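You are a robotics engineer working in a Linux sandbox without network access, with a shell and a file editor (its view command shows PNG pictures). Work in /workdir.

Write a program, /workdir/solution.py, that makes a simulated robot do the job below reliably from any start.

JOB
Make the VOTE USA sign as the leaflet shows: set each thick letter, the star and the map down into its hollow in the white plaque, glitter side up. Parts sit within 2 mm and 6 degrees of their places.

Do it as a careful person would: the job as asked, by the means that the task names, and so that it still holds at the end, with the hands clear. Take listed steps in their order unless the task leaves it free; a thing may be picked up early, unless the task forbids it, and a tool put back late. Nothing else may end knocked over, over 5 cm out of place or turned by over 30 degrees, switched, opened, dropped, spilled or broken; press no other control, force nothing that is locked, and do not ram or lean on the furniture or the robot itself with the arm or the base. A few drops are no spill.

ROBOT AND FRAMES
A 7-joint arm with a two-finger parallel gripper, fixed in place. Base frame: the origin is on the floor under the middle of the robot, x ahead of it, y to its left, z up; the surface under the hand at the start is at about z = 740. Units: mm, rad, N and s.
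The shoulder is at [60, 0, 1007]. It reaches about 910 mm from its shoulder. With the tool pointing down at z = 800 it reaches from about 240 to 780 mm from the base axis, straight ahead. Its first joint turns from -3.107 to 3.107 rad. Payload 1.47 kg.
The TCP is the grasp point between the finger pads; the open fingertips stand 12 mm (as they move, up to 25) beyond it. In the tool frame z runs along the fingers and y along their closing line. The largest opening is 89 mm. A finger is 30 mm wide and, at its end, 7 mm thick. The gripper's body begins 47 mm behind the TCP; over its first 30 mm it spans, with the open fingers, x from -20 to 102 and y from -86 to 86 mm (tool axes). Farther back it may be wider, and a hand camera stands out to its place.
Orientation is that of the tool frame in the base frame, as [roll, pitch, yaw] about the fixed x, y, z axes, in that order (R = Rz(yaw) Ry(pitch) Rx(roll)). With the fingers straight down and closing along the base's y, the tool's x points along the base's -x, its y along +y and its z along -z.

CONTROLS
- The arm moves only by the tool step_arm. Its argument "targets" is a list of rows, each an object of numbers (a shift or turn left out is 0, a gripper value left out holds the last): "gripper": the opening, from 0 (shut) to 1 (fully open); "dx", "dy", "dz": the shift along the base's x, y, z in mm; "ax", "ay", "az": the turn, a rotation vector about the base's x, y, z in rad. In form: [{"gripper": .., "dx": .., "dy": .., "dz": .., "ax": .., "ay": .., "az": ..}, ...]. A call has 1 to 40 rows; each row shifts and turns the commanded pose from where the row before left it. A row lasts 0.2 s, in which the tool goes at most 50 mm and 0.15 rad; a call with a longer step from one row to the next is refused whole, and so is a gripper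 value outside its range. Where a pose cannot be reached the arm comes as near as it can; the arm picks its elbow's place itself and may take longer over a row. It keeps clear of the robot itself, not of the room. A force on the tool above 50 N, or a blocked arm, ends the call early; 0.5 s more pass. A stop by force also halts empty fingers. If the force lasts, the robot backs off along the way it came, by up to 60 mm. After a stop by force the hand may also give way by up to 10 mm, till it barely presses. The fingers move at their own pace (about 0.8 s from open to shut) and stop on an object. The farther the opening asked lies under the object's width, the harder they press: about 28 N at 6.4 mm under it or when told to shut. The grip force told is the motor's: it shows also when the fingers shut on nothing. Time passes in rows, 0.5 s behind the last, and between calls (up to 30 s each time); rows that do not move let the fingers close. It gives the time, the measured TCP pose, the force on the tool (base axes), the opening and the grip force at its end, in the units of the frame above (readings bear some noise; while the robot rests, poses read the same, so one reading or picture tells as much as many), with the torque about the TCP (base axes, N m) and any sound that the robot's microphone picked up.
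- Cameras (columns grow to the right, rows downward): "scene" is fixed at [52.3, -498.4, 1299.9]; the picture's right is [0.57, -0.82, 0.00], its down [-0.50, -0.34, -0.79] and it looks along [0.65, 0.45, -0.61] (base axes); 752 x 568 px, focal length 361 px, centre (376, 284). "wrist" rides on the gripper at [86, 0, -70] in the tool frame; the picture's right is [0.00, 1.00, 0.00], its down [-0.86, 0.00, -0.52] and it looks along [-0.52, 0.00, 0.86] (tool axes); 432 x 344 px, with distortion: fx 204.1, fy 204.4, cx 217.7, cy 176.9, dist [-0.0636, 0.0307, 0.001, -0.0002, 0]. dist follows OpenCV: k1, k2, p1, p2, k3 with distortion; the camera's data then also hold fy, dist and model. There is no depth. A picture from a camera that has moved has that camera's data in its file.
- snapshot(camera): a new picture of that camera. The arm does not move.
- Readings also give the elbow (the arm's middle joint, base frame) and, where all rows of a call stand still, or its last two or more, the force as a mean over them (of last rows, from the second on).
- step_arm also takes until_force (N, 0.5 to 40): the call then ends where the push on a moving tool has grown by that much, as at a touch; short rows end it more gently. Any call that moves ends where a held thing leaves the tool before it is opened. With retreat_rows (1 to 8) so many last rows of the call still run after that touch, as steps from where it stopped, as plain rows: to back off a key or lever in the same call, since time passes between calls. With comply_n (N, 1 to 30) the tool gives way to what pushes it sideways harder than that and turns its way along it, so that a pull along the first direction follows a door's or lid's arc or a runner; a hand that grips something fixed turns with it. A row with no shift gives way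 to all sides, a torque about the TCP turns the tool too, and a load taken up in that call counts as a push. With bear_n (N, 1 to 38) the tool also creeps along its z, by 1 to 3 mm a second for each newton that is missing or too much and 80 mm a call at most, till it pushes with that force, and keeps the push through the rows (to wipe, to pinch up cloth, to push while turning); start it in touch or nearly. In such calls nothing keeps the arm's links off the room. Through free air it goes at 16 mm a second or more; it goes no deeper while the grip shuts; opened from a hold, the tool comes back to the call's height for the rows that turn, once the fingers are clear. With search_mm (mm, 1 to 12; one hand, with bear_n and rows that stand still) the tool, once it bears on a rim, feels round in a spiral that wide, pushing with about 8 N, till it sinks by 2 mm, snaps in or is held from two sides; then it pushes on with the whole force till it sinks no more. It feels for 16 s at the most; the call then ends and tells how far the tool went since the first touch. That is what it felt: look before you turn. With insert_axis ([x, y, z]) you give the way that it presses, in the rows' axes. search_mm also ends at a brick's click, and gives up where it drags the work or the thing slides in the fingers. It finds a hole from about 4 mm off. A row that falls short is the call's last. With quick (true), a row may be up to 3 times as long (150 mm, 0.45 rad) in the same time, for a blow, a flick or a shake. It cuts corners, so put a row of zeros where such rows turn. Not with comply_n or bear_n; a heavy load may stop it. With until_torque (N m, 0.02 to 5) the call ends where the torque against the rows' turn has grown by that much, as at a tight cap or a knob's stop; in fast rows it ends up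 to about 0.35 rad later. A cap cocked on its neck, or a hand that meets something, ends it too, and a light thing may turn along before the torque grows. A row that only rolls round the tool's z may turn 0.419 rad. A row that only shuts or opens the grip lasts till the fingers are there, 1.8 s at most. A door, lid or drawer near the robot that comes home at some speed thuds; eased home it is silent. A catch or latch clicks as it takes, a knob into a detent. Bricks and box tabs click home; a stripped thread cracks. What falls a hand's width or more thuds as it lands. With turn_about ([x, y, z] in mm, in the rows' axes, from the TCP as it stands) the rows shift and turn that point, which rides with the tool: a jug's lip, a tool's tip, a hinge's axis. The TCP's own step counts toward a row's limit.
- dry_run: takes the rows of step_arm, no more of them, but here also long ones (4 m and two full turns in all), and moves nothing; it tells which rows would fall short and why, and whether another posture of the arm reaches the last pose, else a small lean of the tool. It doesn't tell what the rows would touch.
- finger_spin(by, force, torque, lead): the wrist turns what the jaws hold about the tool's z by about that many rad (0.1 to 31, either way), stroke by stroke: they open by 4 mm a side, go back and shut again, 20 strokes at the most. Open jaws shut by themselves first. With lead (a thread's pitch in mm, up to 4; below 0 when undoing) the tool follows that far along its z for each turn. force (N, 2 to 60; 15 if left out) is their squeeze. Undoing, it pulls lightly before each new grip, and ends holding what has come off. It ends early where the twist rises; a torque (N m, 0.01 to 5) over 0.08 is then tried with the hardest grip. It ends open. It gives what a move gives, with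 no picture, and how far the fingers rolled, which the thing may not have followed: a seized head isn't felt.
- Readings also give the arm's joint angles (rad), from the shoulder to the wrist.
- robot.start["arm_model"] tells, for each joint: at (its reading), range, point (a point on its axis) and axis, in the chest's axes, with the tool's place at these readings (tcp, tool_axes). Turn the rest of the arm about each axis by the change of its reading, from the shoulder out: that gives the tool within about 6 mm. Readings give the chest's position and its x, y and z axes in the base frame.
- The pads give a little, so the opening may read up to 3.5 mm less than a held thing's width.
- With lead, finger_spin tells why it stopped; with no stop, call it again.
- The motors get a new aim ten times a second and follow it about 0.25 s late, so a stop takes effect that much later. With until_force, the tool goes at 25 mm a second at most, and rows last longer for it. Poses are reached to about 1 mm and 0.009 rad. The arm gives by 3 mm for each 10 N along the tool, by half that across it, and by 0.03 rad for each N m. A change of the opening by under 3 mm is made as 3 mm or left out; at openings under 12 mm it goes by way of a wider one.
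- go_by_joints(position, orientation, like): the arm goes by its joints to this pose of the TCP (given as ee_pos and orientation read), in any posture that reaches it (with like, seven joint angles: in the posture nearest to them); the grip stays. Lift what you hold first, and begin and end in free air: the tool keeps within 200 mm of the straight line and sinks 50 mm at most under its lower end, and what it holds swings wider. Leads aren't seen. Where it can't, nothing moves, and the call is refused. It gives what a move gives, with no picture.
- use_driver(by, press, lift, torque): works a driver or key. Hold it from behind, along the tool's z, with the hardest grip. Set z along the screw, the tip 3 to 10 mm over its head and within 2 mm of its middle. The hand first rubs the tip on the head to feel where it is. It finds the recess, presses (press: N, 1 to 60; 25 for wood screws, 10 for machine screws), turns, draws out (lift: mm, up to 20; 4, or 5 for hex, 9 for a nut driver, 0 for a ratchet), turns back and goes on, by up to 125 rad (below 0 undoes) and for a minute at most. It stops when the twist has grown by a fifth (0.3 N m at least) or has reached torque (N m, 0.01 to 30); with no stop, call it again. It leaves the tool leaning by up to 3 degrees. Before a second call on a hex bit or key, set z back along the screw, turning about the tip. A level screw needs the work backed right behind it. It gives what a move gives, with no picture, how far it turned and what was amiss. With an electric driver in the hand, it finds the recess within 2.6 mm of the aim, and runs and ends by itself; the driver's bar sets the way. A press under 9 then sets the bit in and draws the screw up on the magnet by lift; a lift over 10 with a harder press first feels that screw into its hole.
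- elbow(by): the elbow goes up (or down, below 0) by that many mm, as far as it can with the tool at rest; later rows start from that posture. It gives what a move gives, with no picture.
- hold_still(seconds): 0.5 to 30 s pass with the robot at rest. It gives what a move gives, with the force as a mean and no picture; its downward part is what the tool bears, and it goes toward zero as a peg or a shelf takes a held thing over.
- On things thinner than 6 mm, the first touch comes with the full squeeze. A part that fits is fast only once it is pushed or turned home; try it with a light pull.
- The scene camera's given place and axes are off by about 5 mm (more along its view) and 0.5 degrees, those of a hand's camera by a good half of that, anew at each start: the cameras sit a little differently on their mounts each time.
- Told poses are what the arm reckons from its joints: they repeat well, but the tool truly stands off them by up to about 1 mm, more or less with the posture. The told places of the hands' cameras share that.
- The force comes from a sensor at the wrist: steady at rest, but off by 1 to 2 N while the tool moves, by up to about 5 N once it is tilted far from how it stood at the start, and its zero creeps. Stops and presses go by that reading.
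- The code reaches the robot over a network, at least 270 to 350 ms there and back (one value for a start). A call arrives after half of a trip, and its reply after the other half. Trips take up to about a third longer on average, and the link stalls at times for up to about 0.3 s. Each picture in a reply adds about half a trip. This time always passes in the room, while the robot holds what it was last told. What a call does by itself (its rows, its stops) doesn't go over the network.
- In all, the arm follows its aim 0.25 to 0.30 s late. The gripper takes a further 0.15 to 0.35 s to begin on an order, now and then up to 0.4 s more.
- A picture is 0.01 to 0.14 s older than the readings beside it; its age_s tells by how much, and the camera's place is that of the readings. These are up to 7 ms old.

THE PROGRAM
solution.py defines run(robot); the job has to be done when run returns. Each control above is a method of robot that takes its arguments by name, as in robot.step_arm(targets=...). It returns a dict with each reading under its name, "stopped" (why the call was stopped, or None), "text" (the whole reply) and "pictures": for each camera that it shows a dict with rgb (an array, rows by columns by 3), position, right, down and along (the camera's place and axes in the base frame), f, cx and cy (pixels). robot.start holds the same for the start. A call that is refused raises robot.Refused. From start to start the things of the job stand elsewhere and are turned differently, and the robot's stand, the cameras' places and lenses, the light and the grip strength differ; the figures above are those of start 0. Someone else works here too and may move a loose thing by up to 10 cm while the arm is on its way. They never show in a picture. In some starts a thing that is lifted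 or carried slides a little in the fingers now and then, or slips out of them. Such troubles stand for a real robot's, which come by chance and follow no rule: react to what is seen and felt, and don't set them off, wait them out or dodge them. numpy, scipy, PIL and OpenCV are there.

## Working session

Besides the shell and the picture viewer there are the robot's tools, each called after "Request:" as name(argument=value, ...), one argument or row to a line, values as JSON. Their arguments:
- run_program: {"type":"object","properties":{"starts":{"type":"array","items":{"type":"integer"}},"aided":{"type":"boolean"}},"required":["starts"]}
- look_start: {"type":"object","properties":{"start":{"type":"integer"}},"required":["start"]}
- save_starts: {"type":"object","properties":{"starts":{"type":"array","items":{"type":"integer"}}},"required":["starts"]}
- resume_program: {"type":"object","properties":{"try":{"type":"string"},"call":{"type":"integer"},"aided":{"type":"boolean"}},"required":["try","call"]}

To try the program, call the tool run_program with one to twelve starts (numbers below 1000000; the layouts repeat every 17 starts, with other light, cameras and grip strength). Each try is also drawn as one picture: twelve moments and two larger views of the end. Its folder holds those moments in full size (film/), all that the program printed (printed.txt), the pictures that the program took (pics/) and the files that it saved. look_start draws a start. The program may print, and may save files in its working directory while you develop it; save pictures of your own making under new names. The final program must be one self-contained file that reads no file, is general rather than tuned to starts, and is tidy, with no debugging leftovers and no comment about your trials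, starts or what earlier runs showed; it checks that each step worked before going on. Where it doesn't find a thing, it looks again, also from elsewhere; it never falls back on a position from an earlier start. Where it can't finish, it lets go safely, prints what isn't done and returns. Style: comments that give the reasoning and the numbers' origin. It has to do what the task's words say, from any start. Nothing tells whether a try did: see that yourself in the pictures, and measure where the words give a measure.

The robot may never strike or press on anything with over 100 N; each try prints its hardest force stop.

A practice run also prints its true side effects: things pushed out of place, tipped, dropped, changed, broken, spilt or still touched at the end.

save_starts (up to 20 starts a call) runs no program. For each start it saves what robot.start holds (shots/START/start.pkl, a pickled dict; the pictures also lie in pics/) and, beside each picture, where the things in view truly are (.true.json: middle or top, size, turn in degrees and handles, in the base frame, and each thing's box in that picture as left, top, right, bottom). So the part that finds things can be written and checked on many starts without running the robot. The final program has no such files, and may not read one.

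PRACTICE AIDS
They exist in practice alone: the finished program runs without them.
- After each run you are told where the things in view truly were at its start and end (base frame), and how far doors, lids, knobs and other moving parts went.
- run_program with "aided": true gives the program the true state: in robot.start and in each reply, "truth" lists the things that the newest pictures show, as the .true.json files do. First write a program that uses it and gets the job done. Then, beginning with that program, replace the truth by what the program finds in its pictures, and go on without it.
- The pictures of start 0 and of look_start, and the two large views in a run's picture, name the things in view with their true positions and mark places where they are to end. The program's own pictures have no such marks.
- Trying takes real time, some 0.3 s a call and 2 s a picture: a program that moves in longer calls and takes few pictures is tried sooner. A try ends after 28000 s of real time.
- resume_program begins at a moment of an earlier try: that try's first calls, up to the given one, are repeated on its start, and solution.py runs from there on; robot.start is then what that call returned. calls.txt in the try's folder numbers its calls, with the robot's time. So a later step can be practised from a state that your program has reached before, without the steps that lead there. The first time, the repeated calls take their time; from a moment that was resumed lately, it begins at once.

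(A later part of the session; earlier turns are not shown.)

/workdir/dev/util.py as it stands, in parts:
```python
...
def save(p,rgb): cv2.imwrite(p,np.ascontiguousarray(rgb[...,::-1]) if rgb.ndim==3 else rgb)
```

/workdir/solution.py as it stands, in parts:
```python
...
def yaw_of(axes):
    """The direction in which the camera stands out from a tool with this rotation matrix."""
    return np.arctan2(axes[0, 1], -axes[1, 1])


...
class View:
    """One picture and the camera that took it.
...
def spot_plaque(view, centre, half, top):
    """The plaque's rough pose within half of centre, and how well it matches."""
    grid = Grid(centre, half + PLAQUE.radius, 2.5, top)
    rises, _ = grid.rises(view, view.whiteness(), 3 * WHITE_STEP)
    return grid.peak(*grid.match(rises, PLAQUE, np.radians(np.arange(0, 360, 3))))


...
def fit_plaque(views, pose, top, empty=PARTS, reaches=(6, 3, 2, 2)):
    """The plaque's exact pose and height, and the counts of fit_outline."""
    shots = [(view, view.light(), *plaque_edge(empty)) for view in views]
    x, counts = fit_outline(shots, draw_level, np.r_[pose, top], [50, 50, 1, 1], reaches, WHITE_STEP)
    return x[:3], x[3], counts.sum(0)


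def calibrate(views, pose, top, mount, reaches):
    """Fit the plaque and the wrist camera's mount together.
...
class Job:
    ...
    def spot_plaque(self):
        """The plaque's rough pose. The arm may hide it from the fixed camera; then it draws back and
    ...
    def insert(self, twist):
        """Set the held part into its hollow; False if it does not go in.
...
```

```bash
cd /workdir/dev && grep -n "def \|^class " src/80_job.py && sed -n 1,260p src/80_job.py
```

```text
16:class GiveUp(Exception):
20:class Job:
21:    def __init__(self, robot):
37:    def travel(self, goal):
45:    def level(self):
49:    def hover(self, poses):
52:    def straighten(self):
69:    def look_down(self, xy, higher=0, skip=0, slant=(0, 0)):
80:    def look_round(self, xy):
85:    def things(self, but=None):
92:    def home(self, part):
96:    def seated_top(self):
101:    def spot_plaque(self):
120:    def circle_plaque(self):
143:    def measure_room(self, views):
166:    def feel(self, places, height):
182:    def touch_plaque(self):
189:    def refine_camera(self, high_views):
205:    def learn_place(self):
216:    def track_plaque(self, view):
228:    def review_plaque(self):
236:    def missing(self):
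239:    def recognise(self, view, xy, half, res):
269:    def search(self, wanted):
288:    def locate(self, part):
308:    def grip_costs(self, grips, pose, underside, slack, things):
319:    def setting_costs(self, part):
331:    def setting_grip(self, part):
341:    def shifting_grip(self, part, seen, grips, slack=SLACK):
349:    def roomy_poses(self, part, seen, tool, width):
378:    def righting_poses(self, part, tilt, aside):
394:    def dragging_way(self, part):
415:        def gaps(poses):
434:    def pick(self, part, top_view, pose, width):
465:    def lift(self, part, seen):
471:    def let_go(self, opening):
476:    def tool_at(self, pose, underside):
482:    def set_down(self, pose):
496:    def insert(self, twist):
505:        def goal(offset=(0, 0, 0)):
510:        def sight():
542:    def is_seated(self, part):
547:    def confirm(self, part):
552:    def shift(self, part, view, miss):
562:    def drag(self, part):
579:    def make_room(self, part, view):
584:    def move_neighbour(self, part, xy, within):
594:    def put_away(self, poses):
601:    def after_slip(self):
610:    def catch(self, part, shape, seen, tilts=SHIFTING_TILTS):
640:    def retrieve(self, part, seen, drop):
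652:    def turn_up(self, part, body):
678:    def push_over(self, xy, way, height):
689:    def examine(self, part, xy):
701:    def is_star_face_down(self, first_view):
715:    def is_on_table(self, part, view, centre, places):
728:    def fetch(self, part, views, centre, ruled_out):
743:    def rescue(self, part):
775:    def attempt(self, part):
800:    def place(self, part):
817:    def check_again(self):
824:    def work(self):
838:    def withdraw(self):
850:def run(robot):

# ---------------------------------------------------------------- the job

SURE = 0.7  # share of an outline that has to lie on edges for a thing to count as recognised
RELEASE = 3.0  # by which each pad opens from a seated part
OVER_LEAFLET = 285.0  # TCP over the plaque at which the fingertips pass over the leaflet
RESCUES = 6  # steps spent on a lost part before the others go first; a face-down one takes three or four

# Where a part is tried in its hollow: the middle, then two rings of a lattice finer than the play.
# The third number turns it, in mm at its farthest point.
OFFSETS = np.array([(0, 0, 0), (0.7, 0, 0), (-0.7, 0, 0), (0, 0, 0.7), (0, 0, -0.7)]
                   + [(*(0.7 * unit(np.radians(angle))), 0) for angle in (60, 240, 120, 300)]
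                   + [(*(1.3 * unit(np.radians(angle))), 0) for angle in (30, 210, 150, 330, 90, 270)])


class GiveUp(Exception):
    """The job cannot go on."""


class Job:
    def __init__(self, robot):
        self.robot, self.arm = robot, Arm(robot)
        self.room = None
        self.plaque, self.top = None, 740.0 + PLAQUE_HEIGHT  # the top is measured by touch later
        self.loose = {}  # part: its last Sighting
        self.seated = []
        self.lost = {}  # part: near where it slipped out or leans
        self.overturned = {}  # part: the room that it takes up, as (shape, pose, top)
        self.rescues = collections.Counter()  # part: steps spent on getting it back
        self.facing = {}  # part: where its glitter side pointed when a rescue last set it down
        self.speckles = []  # of the star's glitter side, from before it was first lifted
        self.disturbed = False  # something has fallen on the plaque or been fetched from it
        self.hold = None

    # ------------------------------------------------------------ getting about

    def travel(self, goal):
        """Go to a pose by a free way; False if there is none or the arm was stopped."""
        arm = self.arm
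        arm.lean = np.zeros(3)
        way = self.room.route(arm.aim, goal, arm.opening, self.hold)
        return way is not None and all(arm.go(pose, step=20 if self.hold else 40) for pose in way)

    @property
    def level(self):
        """The height of travel; it clears a lost part that has fallen on top of others."""
        return self.room.z + HOVER + (22 if self.lost else 0)

    def hover(self, poses):
        return np.where(np.arange(5) == 2, self.level, poses)

    def straighten(self):
        """If the arm is askew, set it right, high over the plaque, where there is room to turn.

        With the hand 430 mm out the upper arm stands nearly upright, so the hand sways little. On
        the way it turns no more than it must, since it may start close to the wall.
        """
        arm, outward = self.arm, bearing(self.plaque)
        if not arm.is_askew:
            return
        turn = np.clip(bearing(arm.aim) - arm.aim[3], -2.4, 2.4)
        spot = np.r_[SHOULDER[:2] + 430 * unit(outward), self.top + OVER_LEAFLET, outward - turn, 0]
        if self.room is None:
            arm.go(spot)
        elif not self.travel(spot):
            return
        arm.straighten()

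    def look_down(self, xy, higher=0, skip=0, slant=(0, 0)):
        """A view from as straight above a point, or as near to a slant, as the room allows; or None."""
        target = np.r_[xy[:2], self.room.z + PART_HEIGHT]
        poses = self.room.viewpoints(target, self.level + higher, self.arm.camera, self.arm.aim[3], slant)
        for pose in poses[skip::10][:4]:
            if self.travel(pose):
                if self.arm.opening < FULL_OPENING - 3:
                    self.arm.open_to(FULL_OPENING)
                return self.arm.look()
        return None

    def look_round(self, xy):
        """Slanting views of a point from five sides, each taken only when it is asked for."""
        slants = 0.55 * unit(self.room.table[2] + np.arange(5) * 2 * np.pi / 5)
        return filter(None, (self.look_down(xy, slant=slant) for slant in slants))

    def things(self, but=None):
        """What lies on the table, as (shape, pose, top)."""
        return ([(PLAQUE, self.plaque, self.top)]
                + [(part, self.home(part), self.seated_top) for part in self.seated if part is not but]
                + [(part, seen.pose, seen.top) for part, seen in self.loose.items() if part is not but]
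                + [thing for part, thing in self.overturned.items() if part is not but and part in self.lost])

    def home(self, part):
        return compose(self.plaque, part.home)

    @property
    def seated_top(self):
        return self.top - HOLLOW_DEPTH + PART_HEIGHT

    # ------------------------------------------------------------ learning the place

    def spot_plaque(self):
        """The plaque's rough pose. The arm may hide it from the fixed camera; then it draws back and
        looks round, turning gently, since nothing is known of the room yet."""
        arm = self.arm
        outward, scene = bearing(arm.aim), View(self.robot.start["pictures"]["scene"])
        side = np.sign(outward - arm.aim[3]) or 1
        for turn in (None, 2.4, 1.3, 0, -1.3, -2.4):
            if turn is not None:
                arm.lift_to(max(self.top + OVER_LEAFLET, arm.aim[2]))
                back = np.r_[SHOULDER[:2] + 310 * unit(outward), arm.aim[2:]]
                if arm.go(back) and not arm.go(np.r_[back[:3], outward - side * turn, 0], until_force=TOUCH):
                    arm.go(back)
                scene = View(self.robot.snapshot(camera="scene")["pictures"]["scene"])
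            pose, score = max((spot_plaque(view, (350, 0), 550, self.top) for view in (scene, arm.look())),
                              key=lambda found: found[1])
            if score > 0.4:
                return pose
        raise GiveUp("the plaque was not found")

    def circle_plaque(self):
        """Views from high above the plaque, all round; they give its pose and a first calibration."""
        arm = self.arm
        high = self.top + OVER_LEAFLET
        arm.lift_to(max(high, arm.aim[2]))
        for _ in range(3):
            self.straighten()
            outward = bearing(self.plaque)
            spot = np.r_[self.plaque[:2] - 30 * unit(outward), high]
            side = np.sign(bearing(arm.aim) - arm.aim[3]) or 1
            views = []
            for turn in (2.4, 1.4, 0.45, -0.45, -1.4, -2.4):
                arm.go(np.r_[spot, outward - side * turn, 0])
                views.append(arm.look())
            self.plaque, _ = spot_plaque(views[-1], self.plaque, 130, self.top)
            plaque, _, mount, shares = calibrate(views, self.plaque, self.top, arm.mount, (10, 6, 3, 2))
            if shares.min() > 0.6:  # otherwise it was moved between the views
                self.plaque, arm.mount = plaque, mount
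                for view in views:
                    view.set_mount(mount)
                return views
        raise GiveUp("the plaque could not be measured")

    def measure_room(self, views):
        """Find the table's front, then go along it, looking ahead, to its end; then the leaflet."""
        arm, z = self.arm, self.top - PLAQUE_HEIGHT
        front = find_front(views, self.plaque, z)
        if front is None:
            raise GiveUp("the table's edge was not found")
        end, u, along = None, 0.0, []
        for _ in range(4):
            for turn in (-0.35, 0.35):  # two views, so that the fingers hide nothing in both
                pose = unwound(np.r_[placed([u, 130], front), arm.aim[2], front[2] + np.pi + turn, 0])
                pose[3] = bearing(pose) + np.clip(pose[3] - bearing(pose), -2.4, 2.4)
                if reachable(pose):
                    arm.go(pose)
                    along.append(arm.look())
            end = find_end(views + along, front, self.plaque, z)
            room_left = 350 if end is None else local(end[:2], front)[0] - u
            if room_left < 280:
                break
            u += room_left - 230
        if end is None:
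            end = compose(front, [u + 230, 0, 0])  # the table goes on farther than the arm can reach
        self.room = Room(end, z, find_leaflet(views + along, end, z))

    def feel(self, places, height):
        """The height that the shut fingers feel at one of these places, within 10 mm; or None."""
        arm, tip = self.arm, fingertip(0)
        poses = unwound([np.r_[xy[:2], height + tip, arm.aim[3] + turn, 0]
                         for xy in places for turn in np.radians(np.arange(0, 360, 15))])
        poses = poses[reachable(poses) & (self.room.clearance(poses, 0) > TIGHT)]
        for pose in poses[np.argsort(abs(poses[:, 3] - arm.aim[3]), kind="stable")][:3]:
            arm.open_to(0)
            if self.travel(self.hover(pose)):
                arm.lift_to(pose[2] + 10)
                touched = not arm.lower_to(pose[2] - 10, step=1.5)
                height = arm.position[2] - tip
                self.let_go(0)
                return height if touched else None
        return None

    def touch_plaque(self):
        """Feel the plaque's height, on the bare strip between its two rows."""
        top = self.feel(placed([[-20, 0], [-70, 0], [30, 0]], self.plaque), self.top)
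        if top is not None:
            self.top, self.room.z = top, top - PLAQUE_HEIGHT
        return top is not None

    def refine_camera(self, high_views):
        """Add close views of both ends of the plaque, from either side, to the calibration."""
        arm, views = self.arm, []
        arm.lift_to(self.room.z + 110)
        arm.open_to(FULL_OPENING)
        for turn, x in ((1.5, -60), (1.5, 60), (0, 0), (-1.5, 60), (-1.5, -60)):
            pose = np.r_[placed([x, 0], self.plaque), self.room.z + 110, 0, 0]
            pose[3] = bearing(pose) + turn * np.sign(high_views[-1].hand[1][1, 0] or 1)
            if reachable(pose) and self.room.clearance(pose, FULL_OPENING) > MARGIN and self.travel(pose):
                views.append(arm.look())
        plaque, _, mount, shares = calibrate(high_views + views, self.plaque, self.top, arm.mount, (5, 3, 2, 2))
        if len(views) < 2 or shares.min() < 0.6:
            return False
        self.plaque, arm.mount = plaque, mount
        return True

    def learn_place(self):
        self.plaque = self.spot_plaque()
        for _ in range(3):
            views = self.circle_plaque()
            self.measure_room(views)
            if self.touch_plaque() and self.refine_camera(views):
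                return
        raise GiveUp("the camera could not be calibrated")

    # ------------------------------------------------------------ keeping track of things

    def track_plaque(self, view):
        """Measure the plaque anew in this view; if it has been moved, find it. False if that fails."""
        empty = [part for part in PARTS if part not in self.seated]
        pose, top, (seen, matched) = fit_plaque([view], self.plaque, self.top, empty)
        if matched < 0.5 * seen or seen < 40:
            pose, _ = spot_plaque(view, self.plaque, 130, self.top)
            pose, top, (seen, matched) = fit_plaque([view], pose, self.top, empty)
        if matched < 0.5 * seen or seen < 40:
            return False
        self.plaque = pose
        return True

    def review_plaque(self):
        """Measure the plaque anew from high enough to see it whole, even if it has been moved."""
        for skip in (0, 4, 8):
            view = self.look_down(self.plaque, 150, skip)
            if view and self.track_plaque(view):
                return
        raise GiveUp("the plaque was not found again")

    def missing(self):
        return [part for part in PARTS if part not in self.seated and part not in self.loose]

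    def recognise(self, view, xy, half, res):
        """Bring the loose parts within half of a point up to date. Gives the places where something
        looks like a part without being recognised, the likeliest first."""
        top = self.room.z + PART_HEIGHT
        grid, matches = match_parts(view, [part for part in PARTS if part not in self.seated], xy, half, top, res)
        on_table = ((self.room.inset(grid.xy) > 0) & (self.room.gap(grid.points) > 5)
                    & (PLAQUE.distance(grid.points, self.plaque) > 0))
        found, likeness = [], 0
        for part, (score, yaw) in matches.items():
            pose, best = grid.peak(score * on_table, yaw)
            if best > 0.3:
                found.append((part, fit_part([view], part, pose, top)))
            # The pale star and map match about 0.2 lower than the letters.
            likeness = np.maximum(likeness, (score + (0 if part.gold else 0.2)) * on_table)
        taken = []
        for part, seen in sorted(found, key=lambda pair: -pair[1].share):
            if seen.share > SURE and all(np.linalg.norm(seen.pose[:2] - other) > 20 for other in taken):
                self.loose = {other: known for other, known in self.loose.items()
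                              if np.linalg.norm(known.pose[:2] - seen.pose[:2]) > 20}
                self.loose[part] = seen
                taken.append(seen.pose[:2])
        for shape, pose, _ in self.things():
```

```bash
cd /workdir && sed -n 36,80p runs/055_start720/calls.txt; ls runs/055_start720/pics | grep png | tr '\n' ' '; cat dev/src/99_debug.py; cat dev/ed.py; cat runs/055_start720/pics/065_wrist.json
```

```text
36 60.9 s step_arm
37 61.2 s snapshot
38 66.1 s step_arm
39 69.3 s step_arm
40 70.7 s step_arm
41 73.4 s step_arm
42 74.4 s step_arm
43 75.9 s step_arm
44 77.5 s step_arm
45 79.3 s step_arm
46 81.6 s step_arm
47 83.8 s step_arm
48 86.0 s step_arm
49 88.2 s step_arm
50 90.4 s step_arm
51 90.7 s snapshot
52 92.7 s step_arm
53 93.0 s snapshot
54 95.3 s step_arm
55 97.6 s step_arm
56 97.9 s snapshot
57 100.3 s step_arm
58 102.5 s step_arm
59 103.6 s elbow
60 103.9 s snapshot
61 105.8 s step_arm
62 106.1 s snapshot
63 110.0 s step_arm
64 111.8 s step_arm
65 113.7 s step_arm
66 113.9 s snapshot
67 115.9 s step_arm
68 117.7 s step_arm
69 118.0 s snapshot
70 120.0 s step_arm
71 121.8 s step_arm
72 122.1 s snapshot
73 124.1 s step_arm
74 125.9 s step_arm
75 126.2 s snapshot
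76 128.2 s step_arm
77 130.0 s step_arm
78 130.4 s snapshot
79 132.4 s step_arm
80 134.2 s step_arm
000_scene.png 000_wrist.png 001_wrist.png 017_wrist.png 020_wrist.png 024_wrist.png 028_wrist.png 031_wrist.png 035_wrist.png 039_wrist.png 041_wrist.png 044_wrist.png 047_wrist.png 065_wrist.png 068_wrist.png 071_wrist.png 077_wrist.png 079_wrist.png 084_wrist.png 088_wrist.png 091_wrist.png 095_wrist.png 099_wrist.png 102_wrist.png 110_wrist.png 112_wrist.png 114_wrist.png 117_wrist.png 135_wrist.png 137_wrist.png 143_wrist.png 148_wrist.png 151_wrist.png 155_wrist.png 159_wrist.png 162_wrist.png 165_wrist.png 169_wrist.png 172_wrist.png 179_wrist.png 181_wrist.png 183_wrist.png 186_wrist.png 202_wrist.png 205_wrist.png 210_wrist.png 216_wrist.png 218_wrist.png 221_wrist.png 
import pickle, time, sys, traceback, inspect
np.set_printoptions(suppress=True, precision=2, linewidth=200)
LOG=[]; OUT=open('notes.txt','w'); CTX={}
def note(*a):
    j=CTX.get('job')
    print('%5.0f'%(j.arm.reading['time'] if j else 0),*[round(float(x),2) if isinstance(x,(float,np.floating)) else x for x in a],file=OUT,flush=True)
def callers(n=3): 
    f=sys._getframe(2); o=[]
    while f and len(o)<n:
        if f.f_code.co_name not in('g','<genexpr>'): o.append(f.f_code.co_name)
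        f=f.f_back
    return '/'.join(o)
def look(self):
    if self.reading['time']>3000 or len(LOG)>320: raise RuntimeError('too long')
    r=self.robot.snapshot(camera='wrist'); j=CTX['job']
    tag=callers()
    LOG.append(dict(tag=tag,pic=r['pictures']['wrist'],truth=r.get('truth'),mount=self.mount,r={k:v for k,v in self.reading.items() if k not in('pictures','truth')},hold=j.hold and (j.hold.part.name,)+tuple(j.hold[1:]),top=j.top,plaque=j.plaque,seated=[p.name for p in j.seated],loose={p.name:tuple(s) for p,s in j.loose.items()},room=j.room and (j.room.table,j.room.z,j.room.leaflet)))
    note('#%d'%(len(LOG)-1),tag,self.pose)
    return View(r['pictures']['wrist'], self.mount, (self.position, self.rotation, self.opening))
Arm.look=look
_move=Arm.move
def move(self,goal,*a,**k):
    c=callers(3); j=CTX['job']; CTX['n']=CTX.get('n',0)+c.startswith('settle')
    if 'lower_to/insert' in c and j.hold: CTX['s']=turned((self.position+self.rotation@j.hold.origin)[:2]-j.home(j.hold.part)[:2],-self.pose[3])
    try: ok=_move(self,goal,*a,**k)
    except Slipped:
        note('SLIP',j.hold and j.hold.part.name,c,self.pose,self.opening,self.reading['stopped']); raise
    st=self.reading['stopped'] or ''
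    if 'leant' in self.reading['text']: note('STOP LEANT',c,self.pose,self.reading['joint angles'],[x for x in self.reading['text'].split('\n') if 'leant' in x])
    if 'lower_to/insert' in c and k.get('step')==1 and j.hold:
        p=self.position+self.rotation@j.hold.origin; h=j.home(j.hold.part); yaw=self.pose[3]+j.hold.heading
        per=2*np.pi/len(j.hold.part.twists)
        note('TOUCH',j.hold.part.name,'%.2f %.2f %.2f %.2f'%(*turned(p[:2]-h[:2],-self.pose[3]),np.degrees((yaw-h[2]+per/2)%per-per/2),p[2]-j.top+6),CTX.pop('n',0),'hold %.2f %.2f %.2f %.4f'%(*j.hold.origin,j.hold.heading),'' if 'changed by' in st else st[:200] or 'NOSTOP')
    elif not ok and not ('changed by' in st and ('feel' in c or 'set_down' in c)): note('STOP',c,self.pose-goal,self.reading['force'],self.opening,st[:200],'reach' if 'out of reach' in self.reading['text'] else '')
    if c.startswith('drag'): note('  dragmove',self.pose-goal,self.reading['force'])
    return ok
Arm.move=move
def spy(name,show=lambda r:r,quiet=lambda r:False):
    if not hasattr(Job,name): return
    f=getattr(Job,name)
    def g(self,*a,**k):
        r=f(self,*a,**k)
        if not quiet(r): note('  ',name,*[x.name for x in a if isinstance(x,Part)],show(r))
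        return r
    setattr(Job,name,g)
_fit=fit_part
def fit_part(views,part,*a,**k):
    r=_fit(views,part,*a,**k); c=callers(1); j=CTX['job']
    if c=='recognise': CTX.setdefault('f',[]).append('%s%.2f'%(part.name,r.share))
    else: note('   fit',c,part.name,relative(r.pose,j.arm.pose[[0,1,3]])*[1,1,57.3],r.top-j.top,r.share)
    return r
_fh=fit_hold
def fit_hold(views,hold):
    r=_fh(views,hold); note('   hold',r.origin-hold.origin,57.3*(r.heading-hold.heading)); return r
spy('recognise',lambda r:(len(r),' '.join(CTX.pop('f',[]))))
for n in 'is_star_face_down check_again pick insert is_seated shift set_down setting_grip shifting_grip rescue retrieve drag dragging_way catch turn_up move_neighbour'.split(): spy(n)
spy('feel',lambda r:r and r-CTX['job'].top); spy('track_plaque',quiet=lambda r:r); spy('travel',quiet=lambda r:r); spy('locate',quiet=lambda r:r)
_sf=spot_fallen
def spot_fallen(views,part,centre,z,th):
    r=_sf(views,part,centre,z,th); t=[t for l in LOG[-len(views):] for t in l['truth'] or [] if 'thick' in t['name'] and (' %s letter'%part.name.lower() in t['name'] or part.name in t['name'])]
    LOG[-1]['fallen']=(part.name,len(views),centre)
    note('FALLEN',part.name,t and (t[0]['centre'],t[0]['yaw'],t[0]['tilt']),*['(%.0f %.0f %.0f y%.0f l%.0f s%.2f)'%(*s.pose[:2],s.top-8,np.degrees(s.pose[2]),57*np.linalg.norm(s.lean),s.share) for s in r[:3]]); return r
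spot_fallen=spot_fallen
_find=Traces.find
def find(self,part,half,*a):
    r=_find(self,part,half,*a); n=len(self.eyes); t=[t for l in LOG[-n:] for t in l['truth'] or [] if 'thick' in t['name'] and (' %s letter'%part.name.lower() in t['name'] or part.name in t['name'])]
    LOG[-1]['body']=(part.name,n,self.grid.xy.mean((0,1)),half)
    note('BODY',part.name,half,n,t and (t[0]['centre'],t[0]['tilt']),'->',r.middle.round(),'%.0f s%.2f'%(np.degrees(np.arccos(np.clip(r.axes[2,2],-1,1))),r.score)); return r
Traces.find=find
_ut=Arm.straighten
def straighten(self):
    a=np.round(self.reading['joint angles'],2); p=self.pose; _ut(self); note('STOP UNTWIST',a,np.round(self.reading['joint angles'],2),self.pose-p)
Arm.straighten=straighten
_init=Job.__init__
def init(self,robot):
    CTX['job']=self; _init(self,robot)
Job.__init__=init
_work=Job.work
def work(self):
    try: _work(self)
    except Exception: traceback.print_exc(); traceback.print_exc(file=OUT); raise
Job.work=work
_run=run
def run(robot):
    try: _run(robot)
    except Exception: traceback.print_exc(); traceback.print_exc(file=OUT)
    finally:
        j=CTX['job']; note('END',''.join(p.name for p in j.seated),j.top,'cpu',time.process_time())
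        pickle.dump(LOG,open('log.pkl','wb'))
class Ed:
    def __init__(s,n): s.p='/workdir/dev/src/'+n; s.s=open(s.p).read()
    def rep(s,a,b,n=1):
        assert s.s.count(a)==n,(s.s.count(a),a); s.s=s.s.replace(a,b); open(s.p,'w').write(s.s); return s
    def between(s,a,b,new):
        i=s.s.index(a); j=s.s.index(b,i) if b else len(s.s); s.s=s.s[:i]+new+s.s[j:]; open(s.p,'w').write(s.s); return s
{"position": [432.7, 261.0, 919.1], "right": [-0.6406, -0.7679, -0.0006], "down": [-0.658, 0.5485, 0.5159], "along": [-0.3958, 0.3309, -0.8567], "f": 204.1, "cx": 217.7, "cy": 176.9, "fy": 204.4, "dist": [-0.0636, 0.0307, 0.001, -0.0002, 0], "model": "radial", "age_s": 0.04}
```

```bash
cd /workdir && python3 - <<'E'
from PIL import Image, ImageDraw
import glob
fs=sorted(glob.glob('runs/055_start720/pics/*_wrist.png'))[2:22]
W,H=432,344
im=Image.new('RGB',(W*4,H*5))
for i,f in enumerate(fs):
    p=Image.open(f).convert('RGB'); ImageDraw.Draw(p).text((5,5),f.split('/')[-1],fill=(255,255,0)); im.paste(p,((i%4)*W,(i//4)*H))
im.save('dev/m720.png')
E
```

```text
(no output)
```

View /workdir/dev/m720.png

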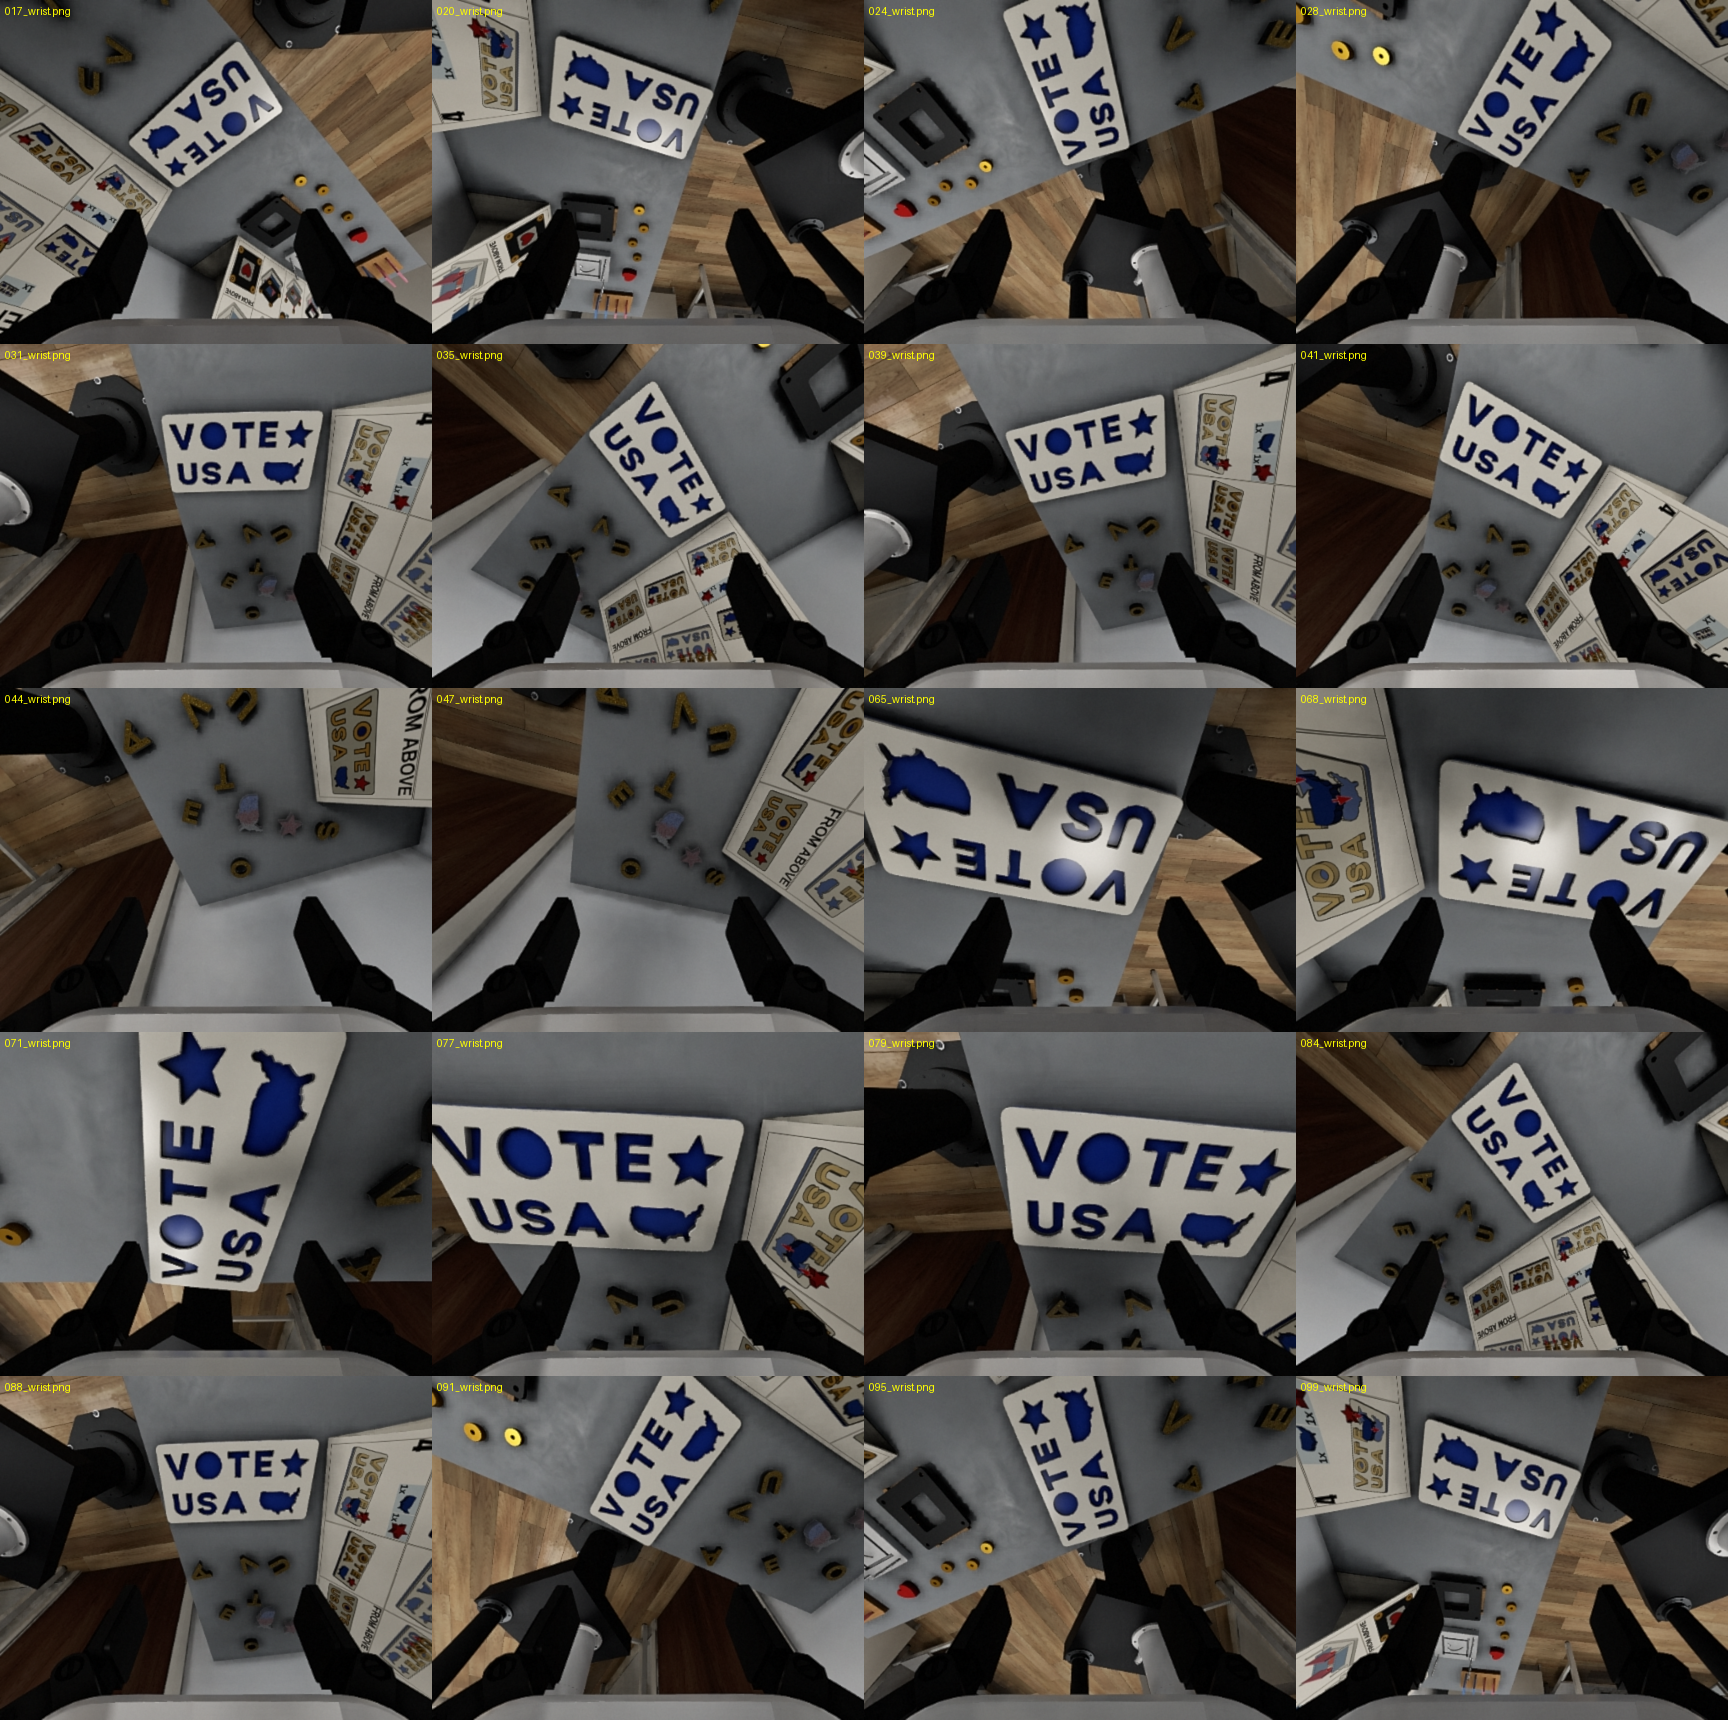

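```bash
cd /workdir && cat > dev/t60.py <<'E'
import sys, json, glob, numpy as np
from PIL import Image
sys.path.insert(0,'/workdir')
import solution as S
from scipy.spatial.transform import Rotation
np.set_printoptions(suppress=True,precision=2,linewidth=200)
def load(f,mount=np.zeros(6)):
    p=json.load(open(f.replace('.png','.json'))); p['rgb']=np.array(Image.open(f).convert('RGB'))
    A=np.array([p['right'],p['down'],p['along']]).T
    C=np.array([[0,1,0],[-0.857,0,-0.516],[-0.516,0,0.857]]).T
    R=A@np.linalg.inv(C); pos=np.array(p['position'])-R@[86,0,-70]
    return S.View(p,mount,(pos,R,88.9))
if __name__=='__main__':
    d='runs/055_start720/pics/%03d_wrist.png'
    for high,close in (((17,20,24,28,31,35),(65,68,71,77,79)),((84,88,91,95,99,102),(135,137,143,148,151))):
        hv=[load(d%i) for i in high]
        pose,_=S.spot_plaque(hv[-1],np.array([413,354,0.]),130,758)
        pl,top,m,sh=S.calibrate(hv,pose,758,np.zeros(6),(10,6,3,2))
        print(pl,top,m,sh)
        for t in (756,757,758,759,760):
            vs=[load(d%i,m) for i in high+close]
            print(t,*S.calibrate(vs,pl,t,m,(5,3,2,2)))
        for v in vs:
            print(v.hand[0],np.degrees(S.yaw_of(v.hand[1])).round(),*S.fit_plaque([v],pl,758))
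E
python3 dev/t60.py; cat dev/src/70_arm.py
```

```text
[414.34 352.46   0.65] 757.9998844175745 [-1.5   2.69 -3.88  0.   -0.2  -0.1 ] [1. 1. 1. 1. 1. 1.]
756 [414.02 352.89   0.65] 756.0001054292405 [-2.02  1.55 -2.21 -0.05  0.41 -1.08] [1.   1.   1.   1.   1.   1.   0.53 0.97 0.92 0.97 0.57]
757 [414.01 352.89   0.65] 757.000080789875 [-2.02  2.06 -3.07 -0.05  0.4  -1.07] [1.   1.   1.   1.   1.   1.   0.53 0.97 0.92 0.97 0.58]
758 [414.01 352.89   0.65] 758.0000557924454 [-2.02  2.57 -3.92 -0.05  0.4  -1.07] [1.   1.   1.   1.   1.   1.   0.53 0.97 0.92 0.97 0.57]
759 [414.01 352.9    0.65] 759.0000309523043 [-2.03  3.09 -4.78 -0.06  0.4  -1.07] [1.   1.   1.   1.   1.   1.   0.53 0.97 0.92 0.97 0.57]
760 [414.01 352.9    0.65] 760.0000061726505 [-2.03  3.6  -5.63 -0.06  0.4  -1.07] [1.   1.   1.   1.   1.   1.   0.54 0.97 0.92 0.97 0.57]
[ 383.04  327.96 1042.54] -92.0 [414.42 352.38   0.65] 757.6338511149371 [967 967]
[ 383.18  328.55 1042.76] -35.0 [414.28 352.53   0.65] 758.0417745938736 [967 967]
[ 383.2   328.8  1043.04] 20.0 [414.32 352.27   0.65] 758.0063773843483 [908 908]
[ 383.01  329.29 1043.39] 71.0 [414.19 352.6    0.65] 758.2509910048298 [933 933]
[ 383.22  329.29 1043.19] 126.0 [414.38 352.53   0.65] 758.0372930850853 [967 966]
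[ 383.19  328.58 1042.99] -177.0 [414.47 352.51   0.65] 757.8604028550976 [967 966]
[366.71 316.11 849.13] -40.0 [412.98 353.57   0.65] 757.5181351546801 [917 900]
[462.69 388.33 849.31] -42.0 [413.58 353.37   0.65] 757.6591145640855 [882 873]
[414.71 353.29 849.65] 45.0 [413.77 353.14   0.65] 758.2991093627825 [881 873]
[462.58 389.35 849.57] 130.0 [413.98 353.41   0.65] 758.4784113861184 [911 893]
[366.37 314.94 849.97] 132.0 [413.59 353.69   0.65] 758.1324614202592 [909 904]
[414.27 352.49   0.65] 757.9998938134281 [-1.91  2.42 -3.98 -0.1  -0.01  0.01] [1. 1. 1. 1. 1. 1.]
756 [413.95 352.91   0.65] 756.0000902120775 [-1.77  1.54 -2.37 -0.06  0.16 -0.76] [1.   1.   1.   1.   1.   1.   0.78 0.97 0.91 0.97 0.52]
757 [413.95 352.91   0.65] 757.0000644522063 [-1.77  2.06 -3.23 -0.05  0.16 -0.76] [1.   1.   1.   1.   1.   1.   0.77 0.97 0.9  0.97 0.53]
758 [413.95 352.92   0.65] 758.0000386495378 [-1.77  2.59 -4.08 -0.05  0.16 -0.76] [1.   1.   1.   1.   1.   1.   0.77 0.97 0.91 0.97 0.52]
759 [413.95 352.92   0.65] 759.0000130249529 [-1.77  3.1  -4.94 -0.05  0.16 -0.76] [1.   1.   1.   1.   1.   1.   0.78 0.98 0.91 0.97 0.52]
760 [413.95 352.92   0.65] 759.9999872575569 [-1.77  3.63 -5.79 -0.04  0.15 -0.75] [1.   1.   1.   1.   1.   1.   0.78 0.98 0.91 0.97 0.52]
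[ 392.64  330.71 1042.12] -178.0 [414.36 352.38   0.65] 758.0192936333098 [967 967]
[ 392.83  330.07 1042.14] 125.0 [414.08 352.54   0.65] 758.0332932443862 [967 967]
[ 393.41  329.93 1042.36] 71.0 [414.49 352.45   0.65] 758.0174055522494 [940 939]
[ 393.31  329.84 1042.13] 19.0 [414.19 352.47   0.65] 758.018381888589 [933 933]
[ 393.06  329.86 1041.84] -35.0 [414.38 352.65   0.65] 757.8784143274644 [967 967]
[ 392.92  329.7  1041.91] -93.0 [414.08 352.55   0.65] 757.6677914587957 [967 967]
[367.42 313.87 849.39] -40.0 [413.81 353.5    0.65] 757.6142957518479 [917 904]
[462.67 386.   849.37] -42.0 [413.86 353.22   0.65] 757.7431320074044 [883 871]
[413.98 351.4  850.27] 45.0 [413.53 353.36   0.65] 758.2983255754878 [874 861]
[462.1  387.9  849.51] 130.0 [413.65 353.42   0.65] 758.1515110106142 [919 907]
[365.49 315.88 849.78] 132.0 [413.26 353.84   0.65] 757.9831432222823 [909 893]


# ---------------------------------------------------------------- the arm

TOUCH = 3.5  # N; the force reading is off by up to 2 N while the tool moves
COARSE = 0.75  # the arm rounds its aim to steps of 1 mm and 0.009 rad, so it may miss by this much


class Slipped(Exception):
    """The held part has left the fingers."""


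class Arm:
    """Moves by tool poses. step_arm only takes steps from the last commanded pose, so that is kept."""

    def __init__(self, robot):
        self.robot, self.reading = robot, robot.start
        self.mount = np.zeros(6)
        self.lean = np.zeros(3)  # a small turn on top of the aim, see settle
        self.gripped = None  # the opening at which a part is held
        # The last joint tells on which side of its stop the wrist is.
        self.aim = np.r_[0, 0, 0, bearing(self.position) - self.reading["joint angles"][6], 0]
        self.aim, self.aim_axes = self.pose, self.rotation
        told = robot.start["pictures"]["wrist"]["position"]
        self.camera = (np.asarray(told) - self.position) @ self.rotation

    @property
    def position(self):
        return np.array(self.reading["ee_pos"], float)

    @property
    def rotation(self):
        return Rotation.from_euler("xyz", self.reading["orientation"]).as_matrix()

    @property
    def opening(self):
        return self.reading["opening"]

    @property
    def pose(self):
        axes = self.rotation
        return np.r_[self.position, self.aim[3] + wrap(yaw_of(axes) - self.aim[3]), np.arcsin(axes[2, 0])]

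    @property
    def elbow_aside(self):
        sideways = unit(bearing(wrist_of(self.pose)[0]) + np.pi / 2)
        return abs((self.reading["elbow"] - SHOULDER)[:2] @ sideways)

    @property
    def is_askew(self):
        """All planning is for the elbow up. It is held aside if the wrist is near its stop, or if the
        shoulder's first and third joint have turned far against each other."""
        return self.elbow_aside > 80 or abs(self.reading["joint angles"][2]) > 1.3

    def leaning_axes(self, pose):
        return Rotation.from_rotvec(self.lean).as_matrix() @ tool_axes(pose)

    def move(self, goal, step=40.0, **options):
        """Go straight to a pose; False if the arm was stopped or fell short."""
        goal = np.array(goal, float)
        change = goal - self.aim
        count = int(max(np.linalg.norm(change[:3]) / step, np.linalg.norm(change[3:]) / 0.13)) + 1
        rows = []
        for pose in np.linspace(self.aim, goal, count + 1)[1:]:
            axes = self.leaning_axes(pose)
            turn = Rotation.from_matrix(axes @ self.aim_axes.T).as_rotvec()
            pieces = int(np.linalg.norm(turn) / 0.149) + 1  # after a stop the tool may stand awry
            row = np.r_[pose[:3] - self.aim[:3], turn] / pieces
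            rows += [dict(zip(("dx", "dy", "dz", "ax", "ay", "az"), map(float, row)))] * pieces
            self.aim, self.aim_axes = pose, axes
        rows.append({})  # the arm follows its aim late
        return all(self.take(self.robot.step_arm(targets=rows[first:first + 40], **options))
                   for first in range(0, len(rows), 40))

    def take(self, reading):
        """Take in the reply to a move; False if the arm was stopped or fell short."""
        self.reading = reading
        short = reading["stopped"] or "out of reach" in reading["text"]
        if short:  # the commanded pose is now where the tool got to
            self.aim, self.aim_axes = self.pose, self.rotation
        if self.gripped and (self.opening < self.gripped - 8 or "left the tool" in str(short)):
            raise Slipped
        return not short

    def go(self, goal, step=40.0, **options):
        """A long move, in stages. As the hand turns, the elbow wanders sideways by about 0.15 rad
        for each rad; unless it is raised again in between, the forearm ends up against the wall."""
        stages = int(np.linalg.norm(goal[3:] - self.aim[3:]) / 0.8) + 1
        for pose in np.linspace(self.aim, goal, stages + 1)[1:]:
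            arrived = self.move(pose, step, **options)
            if self.elbow_aside > 30:
                self.take(self.robot.elbow(by=300))
            if not arrived:
                return False
        return True

    def straighten(self):
        """Turn the wrist to the middle of its range and the shoulder's third joint back to zero."""
        outward = bearing(self.aim)
        self.go(np.r_[self.aim[:3], outward, 0])
        _, _, _, elbow, _, wrist, _ = self.reading["joint angles"]
        with contextlib.suppress(self.robot.Refused):  # the work can mostly go on without it
            self.reading = self.robot.go_by_joints(position=self.reading["ee_pos"],
                                                   orientation=self.reading["orientation"],
                                                   like=[float(outward), 0, 0, elbow, 0, wrist, 0])
            self.aim, self.aim_axes = self.pose, self.rotation

    def lift_to(self, z):
        return self.move(np.r_[self.aim[:2], z, self.aim[3:]], step=15)

    def lower_to(self, z, step=2.0):
        """Go down gently; False if something was touched before."""
        aim = self.aim
        if self.move(np.r_[aim[:2], z, aim[3:]], step=step, until_force=TOUCH):
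            return True
        # After a touch the commanded pose stays on the rows' line.
        self.aim, self.aim_axes = np.r_[aim[:2], self.position[2], aim[3:]], self.leaning_axes(aim)
        return False

    def settle(self, goal, point=None):
        """Bring x, y and yaw to the goal's, as nearly as the arm's steps allow.

        A point well beyond the TCP can be placed between the steps, by leaning the tool by a degree
        at most: one step of turn moves the underside of a held part by only 0.3 mm.
        """
        fine = point is not None
        point = point if fine else np.zeros(3)
        for _ in range(8):
            lever = self.rotation @ point
            miss = (goal[:3] + tool_axes(goal) @ point - self.position - lever) * [1, 1, 0]
            turn = goal[3] - self.pose[3]
            turn = turn if abs(turn) > 0.0055 else 0
            if np.linalg.norm(miss) < (0.25 if fine else COARSE) and not turn:
                return
            miss += np.cross(self.lean, lever) * [1, 1, 0]  # as it would be without the lean
            if np.linalg.norm(miss) > COARSE:
                self.lean, shift = np.zeros(3), 0.8 * miss
            else:
                self.lean, shift = np.cross(lever, miss) / max(lever @ lever, 1), np.zeros(3)
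            if not self.move(self.aim + np.r_[shift, turn, 0]):
                return

    def open_to(self, opening):
        self.gripped = None
        self.reading = self.robot.step_arm(targets=[{"gripper": float(min(opening / FULL_OPENING, 1))}])

    def grip(self):
        self.open_to(0)
        self.gripped = self.opening

    def look(self):
        picture = self.robot.snapshot(camera="wrist")["pictures"]["wrist"]
        return View(picture, self.mount, (self.position, self.rotation, self.opening))
```

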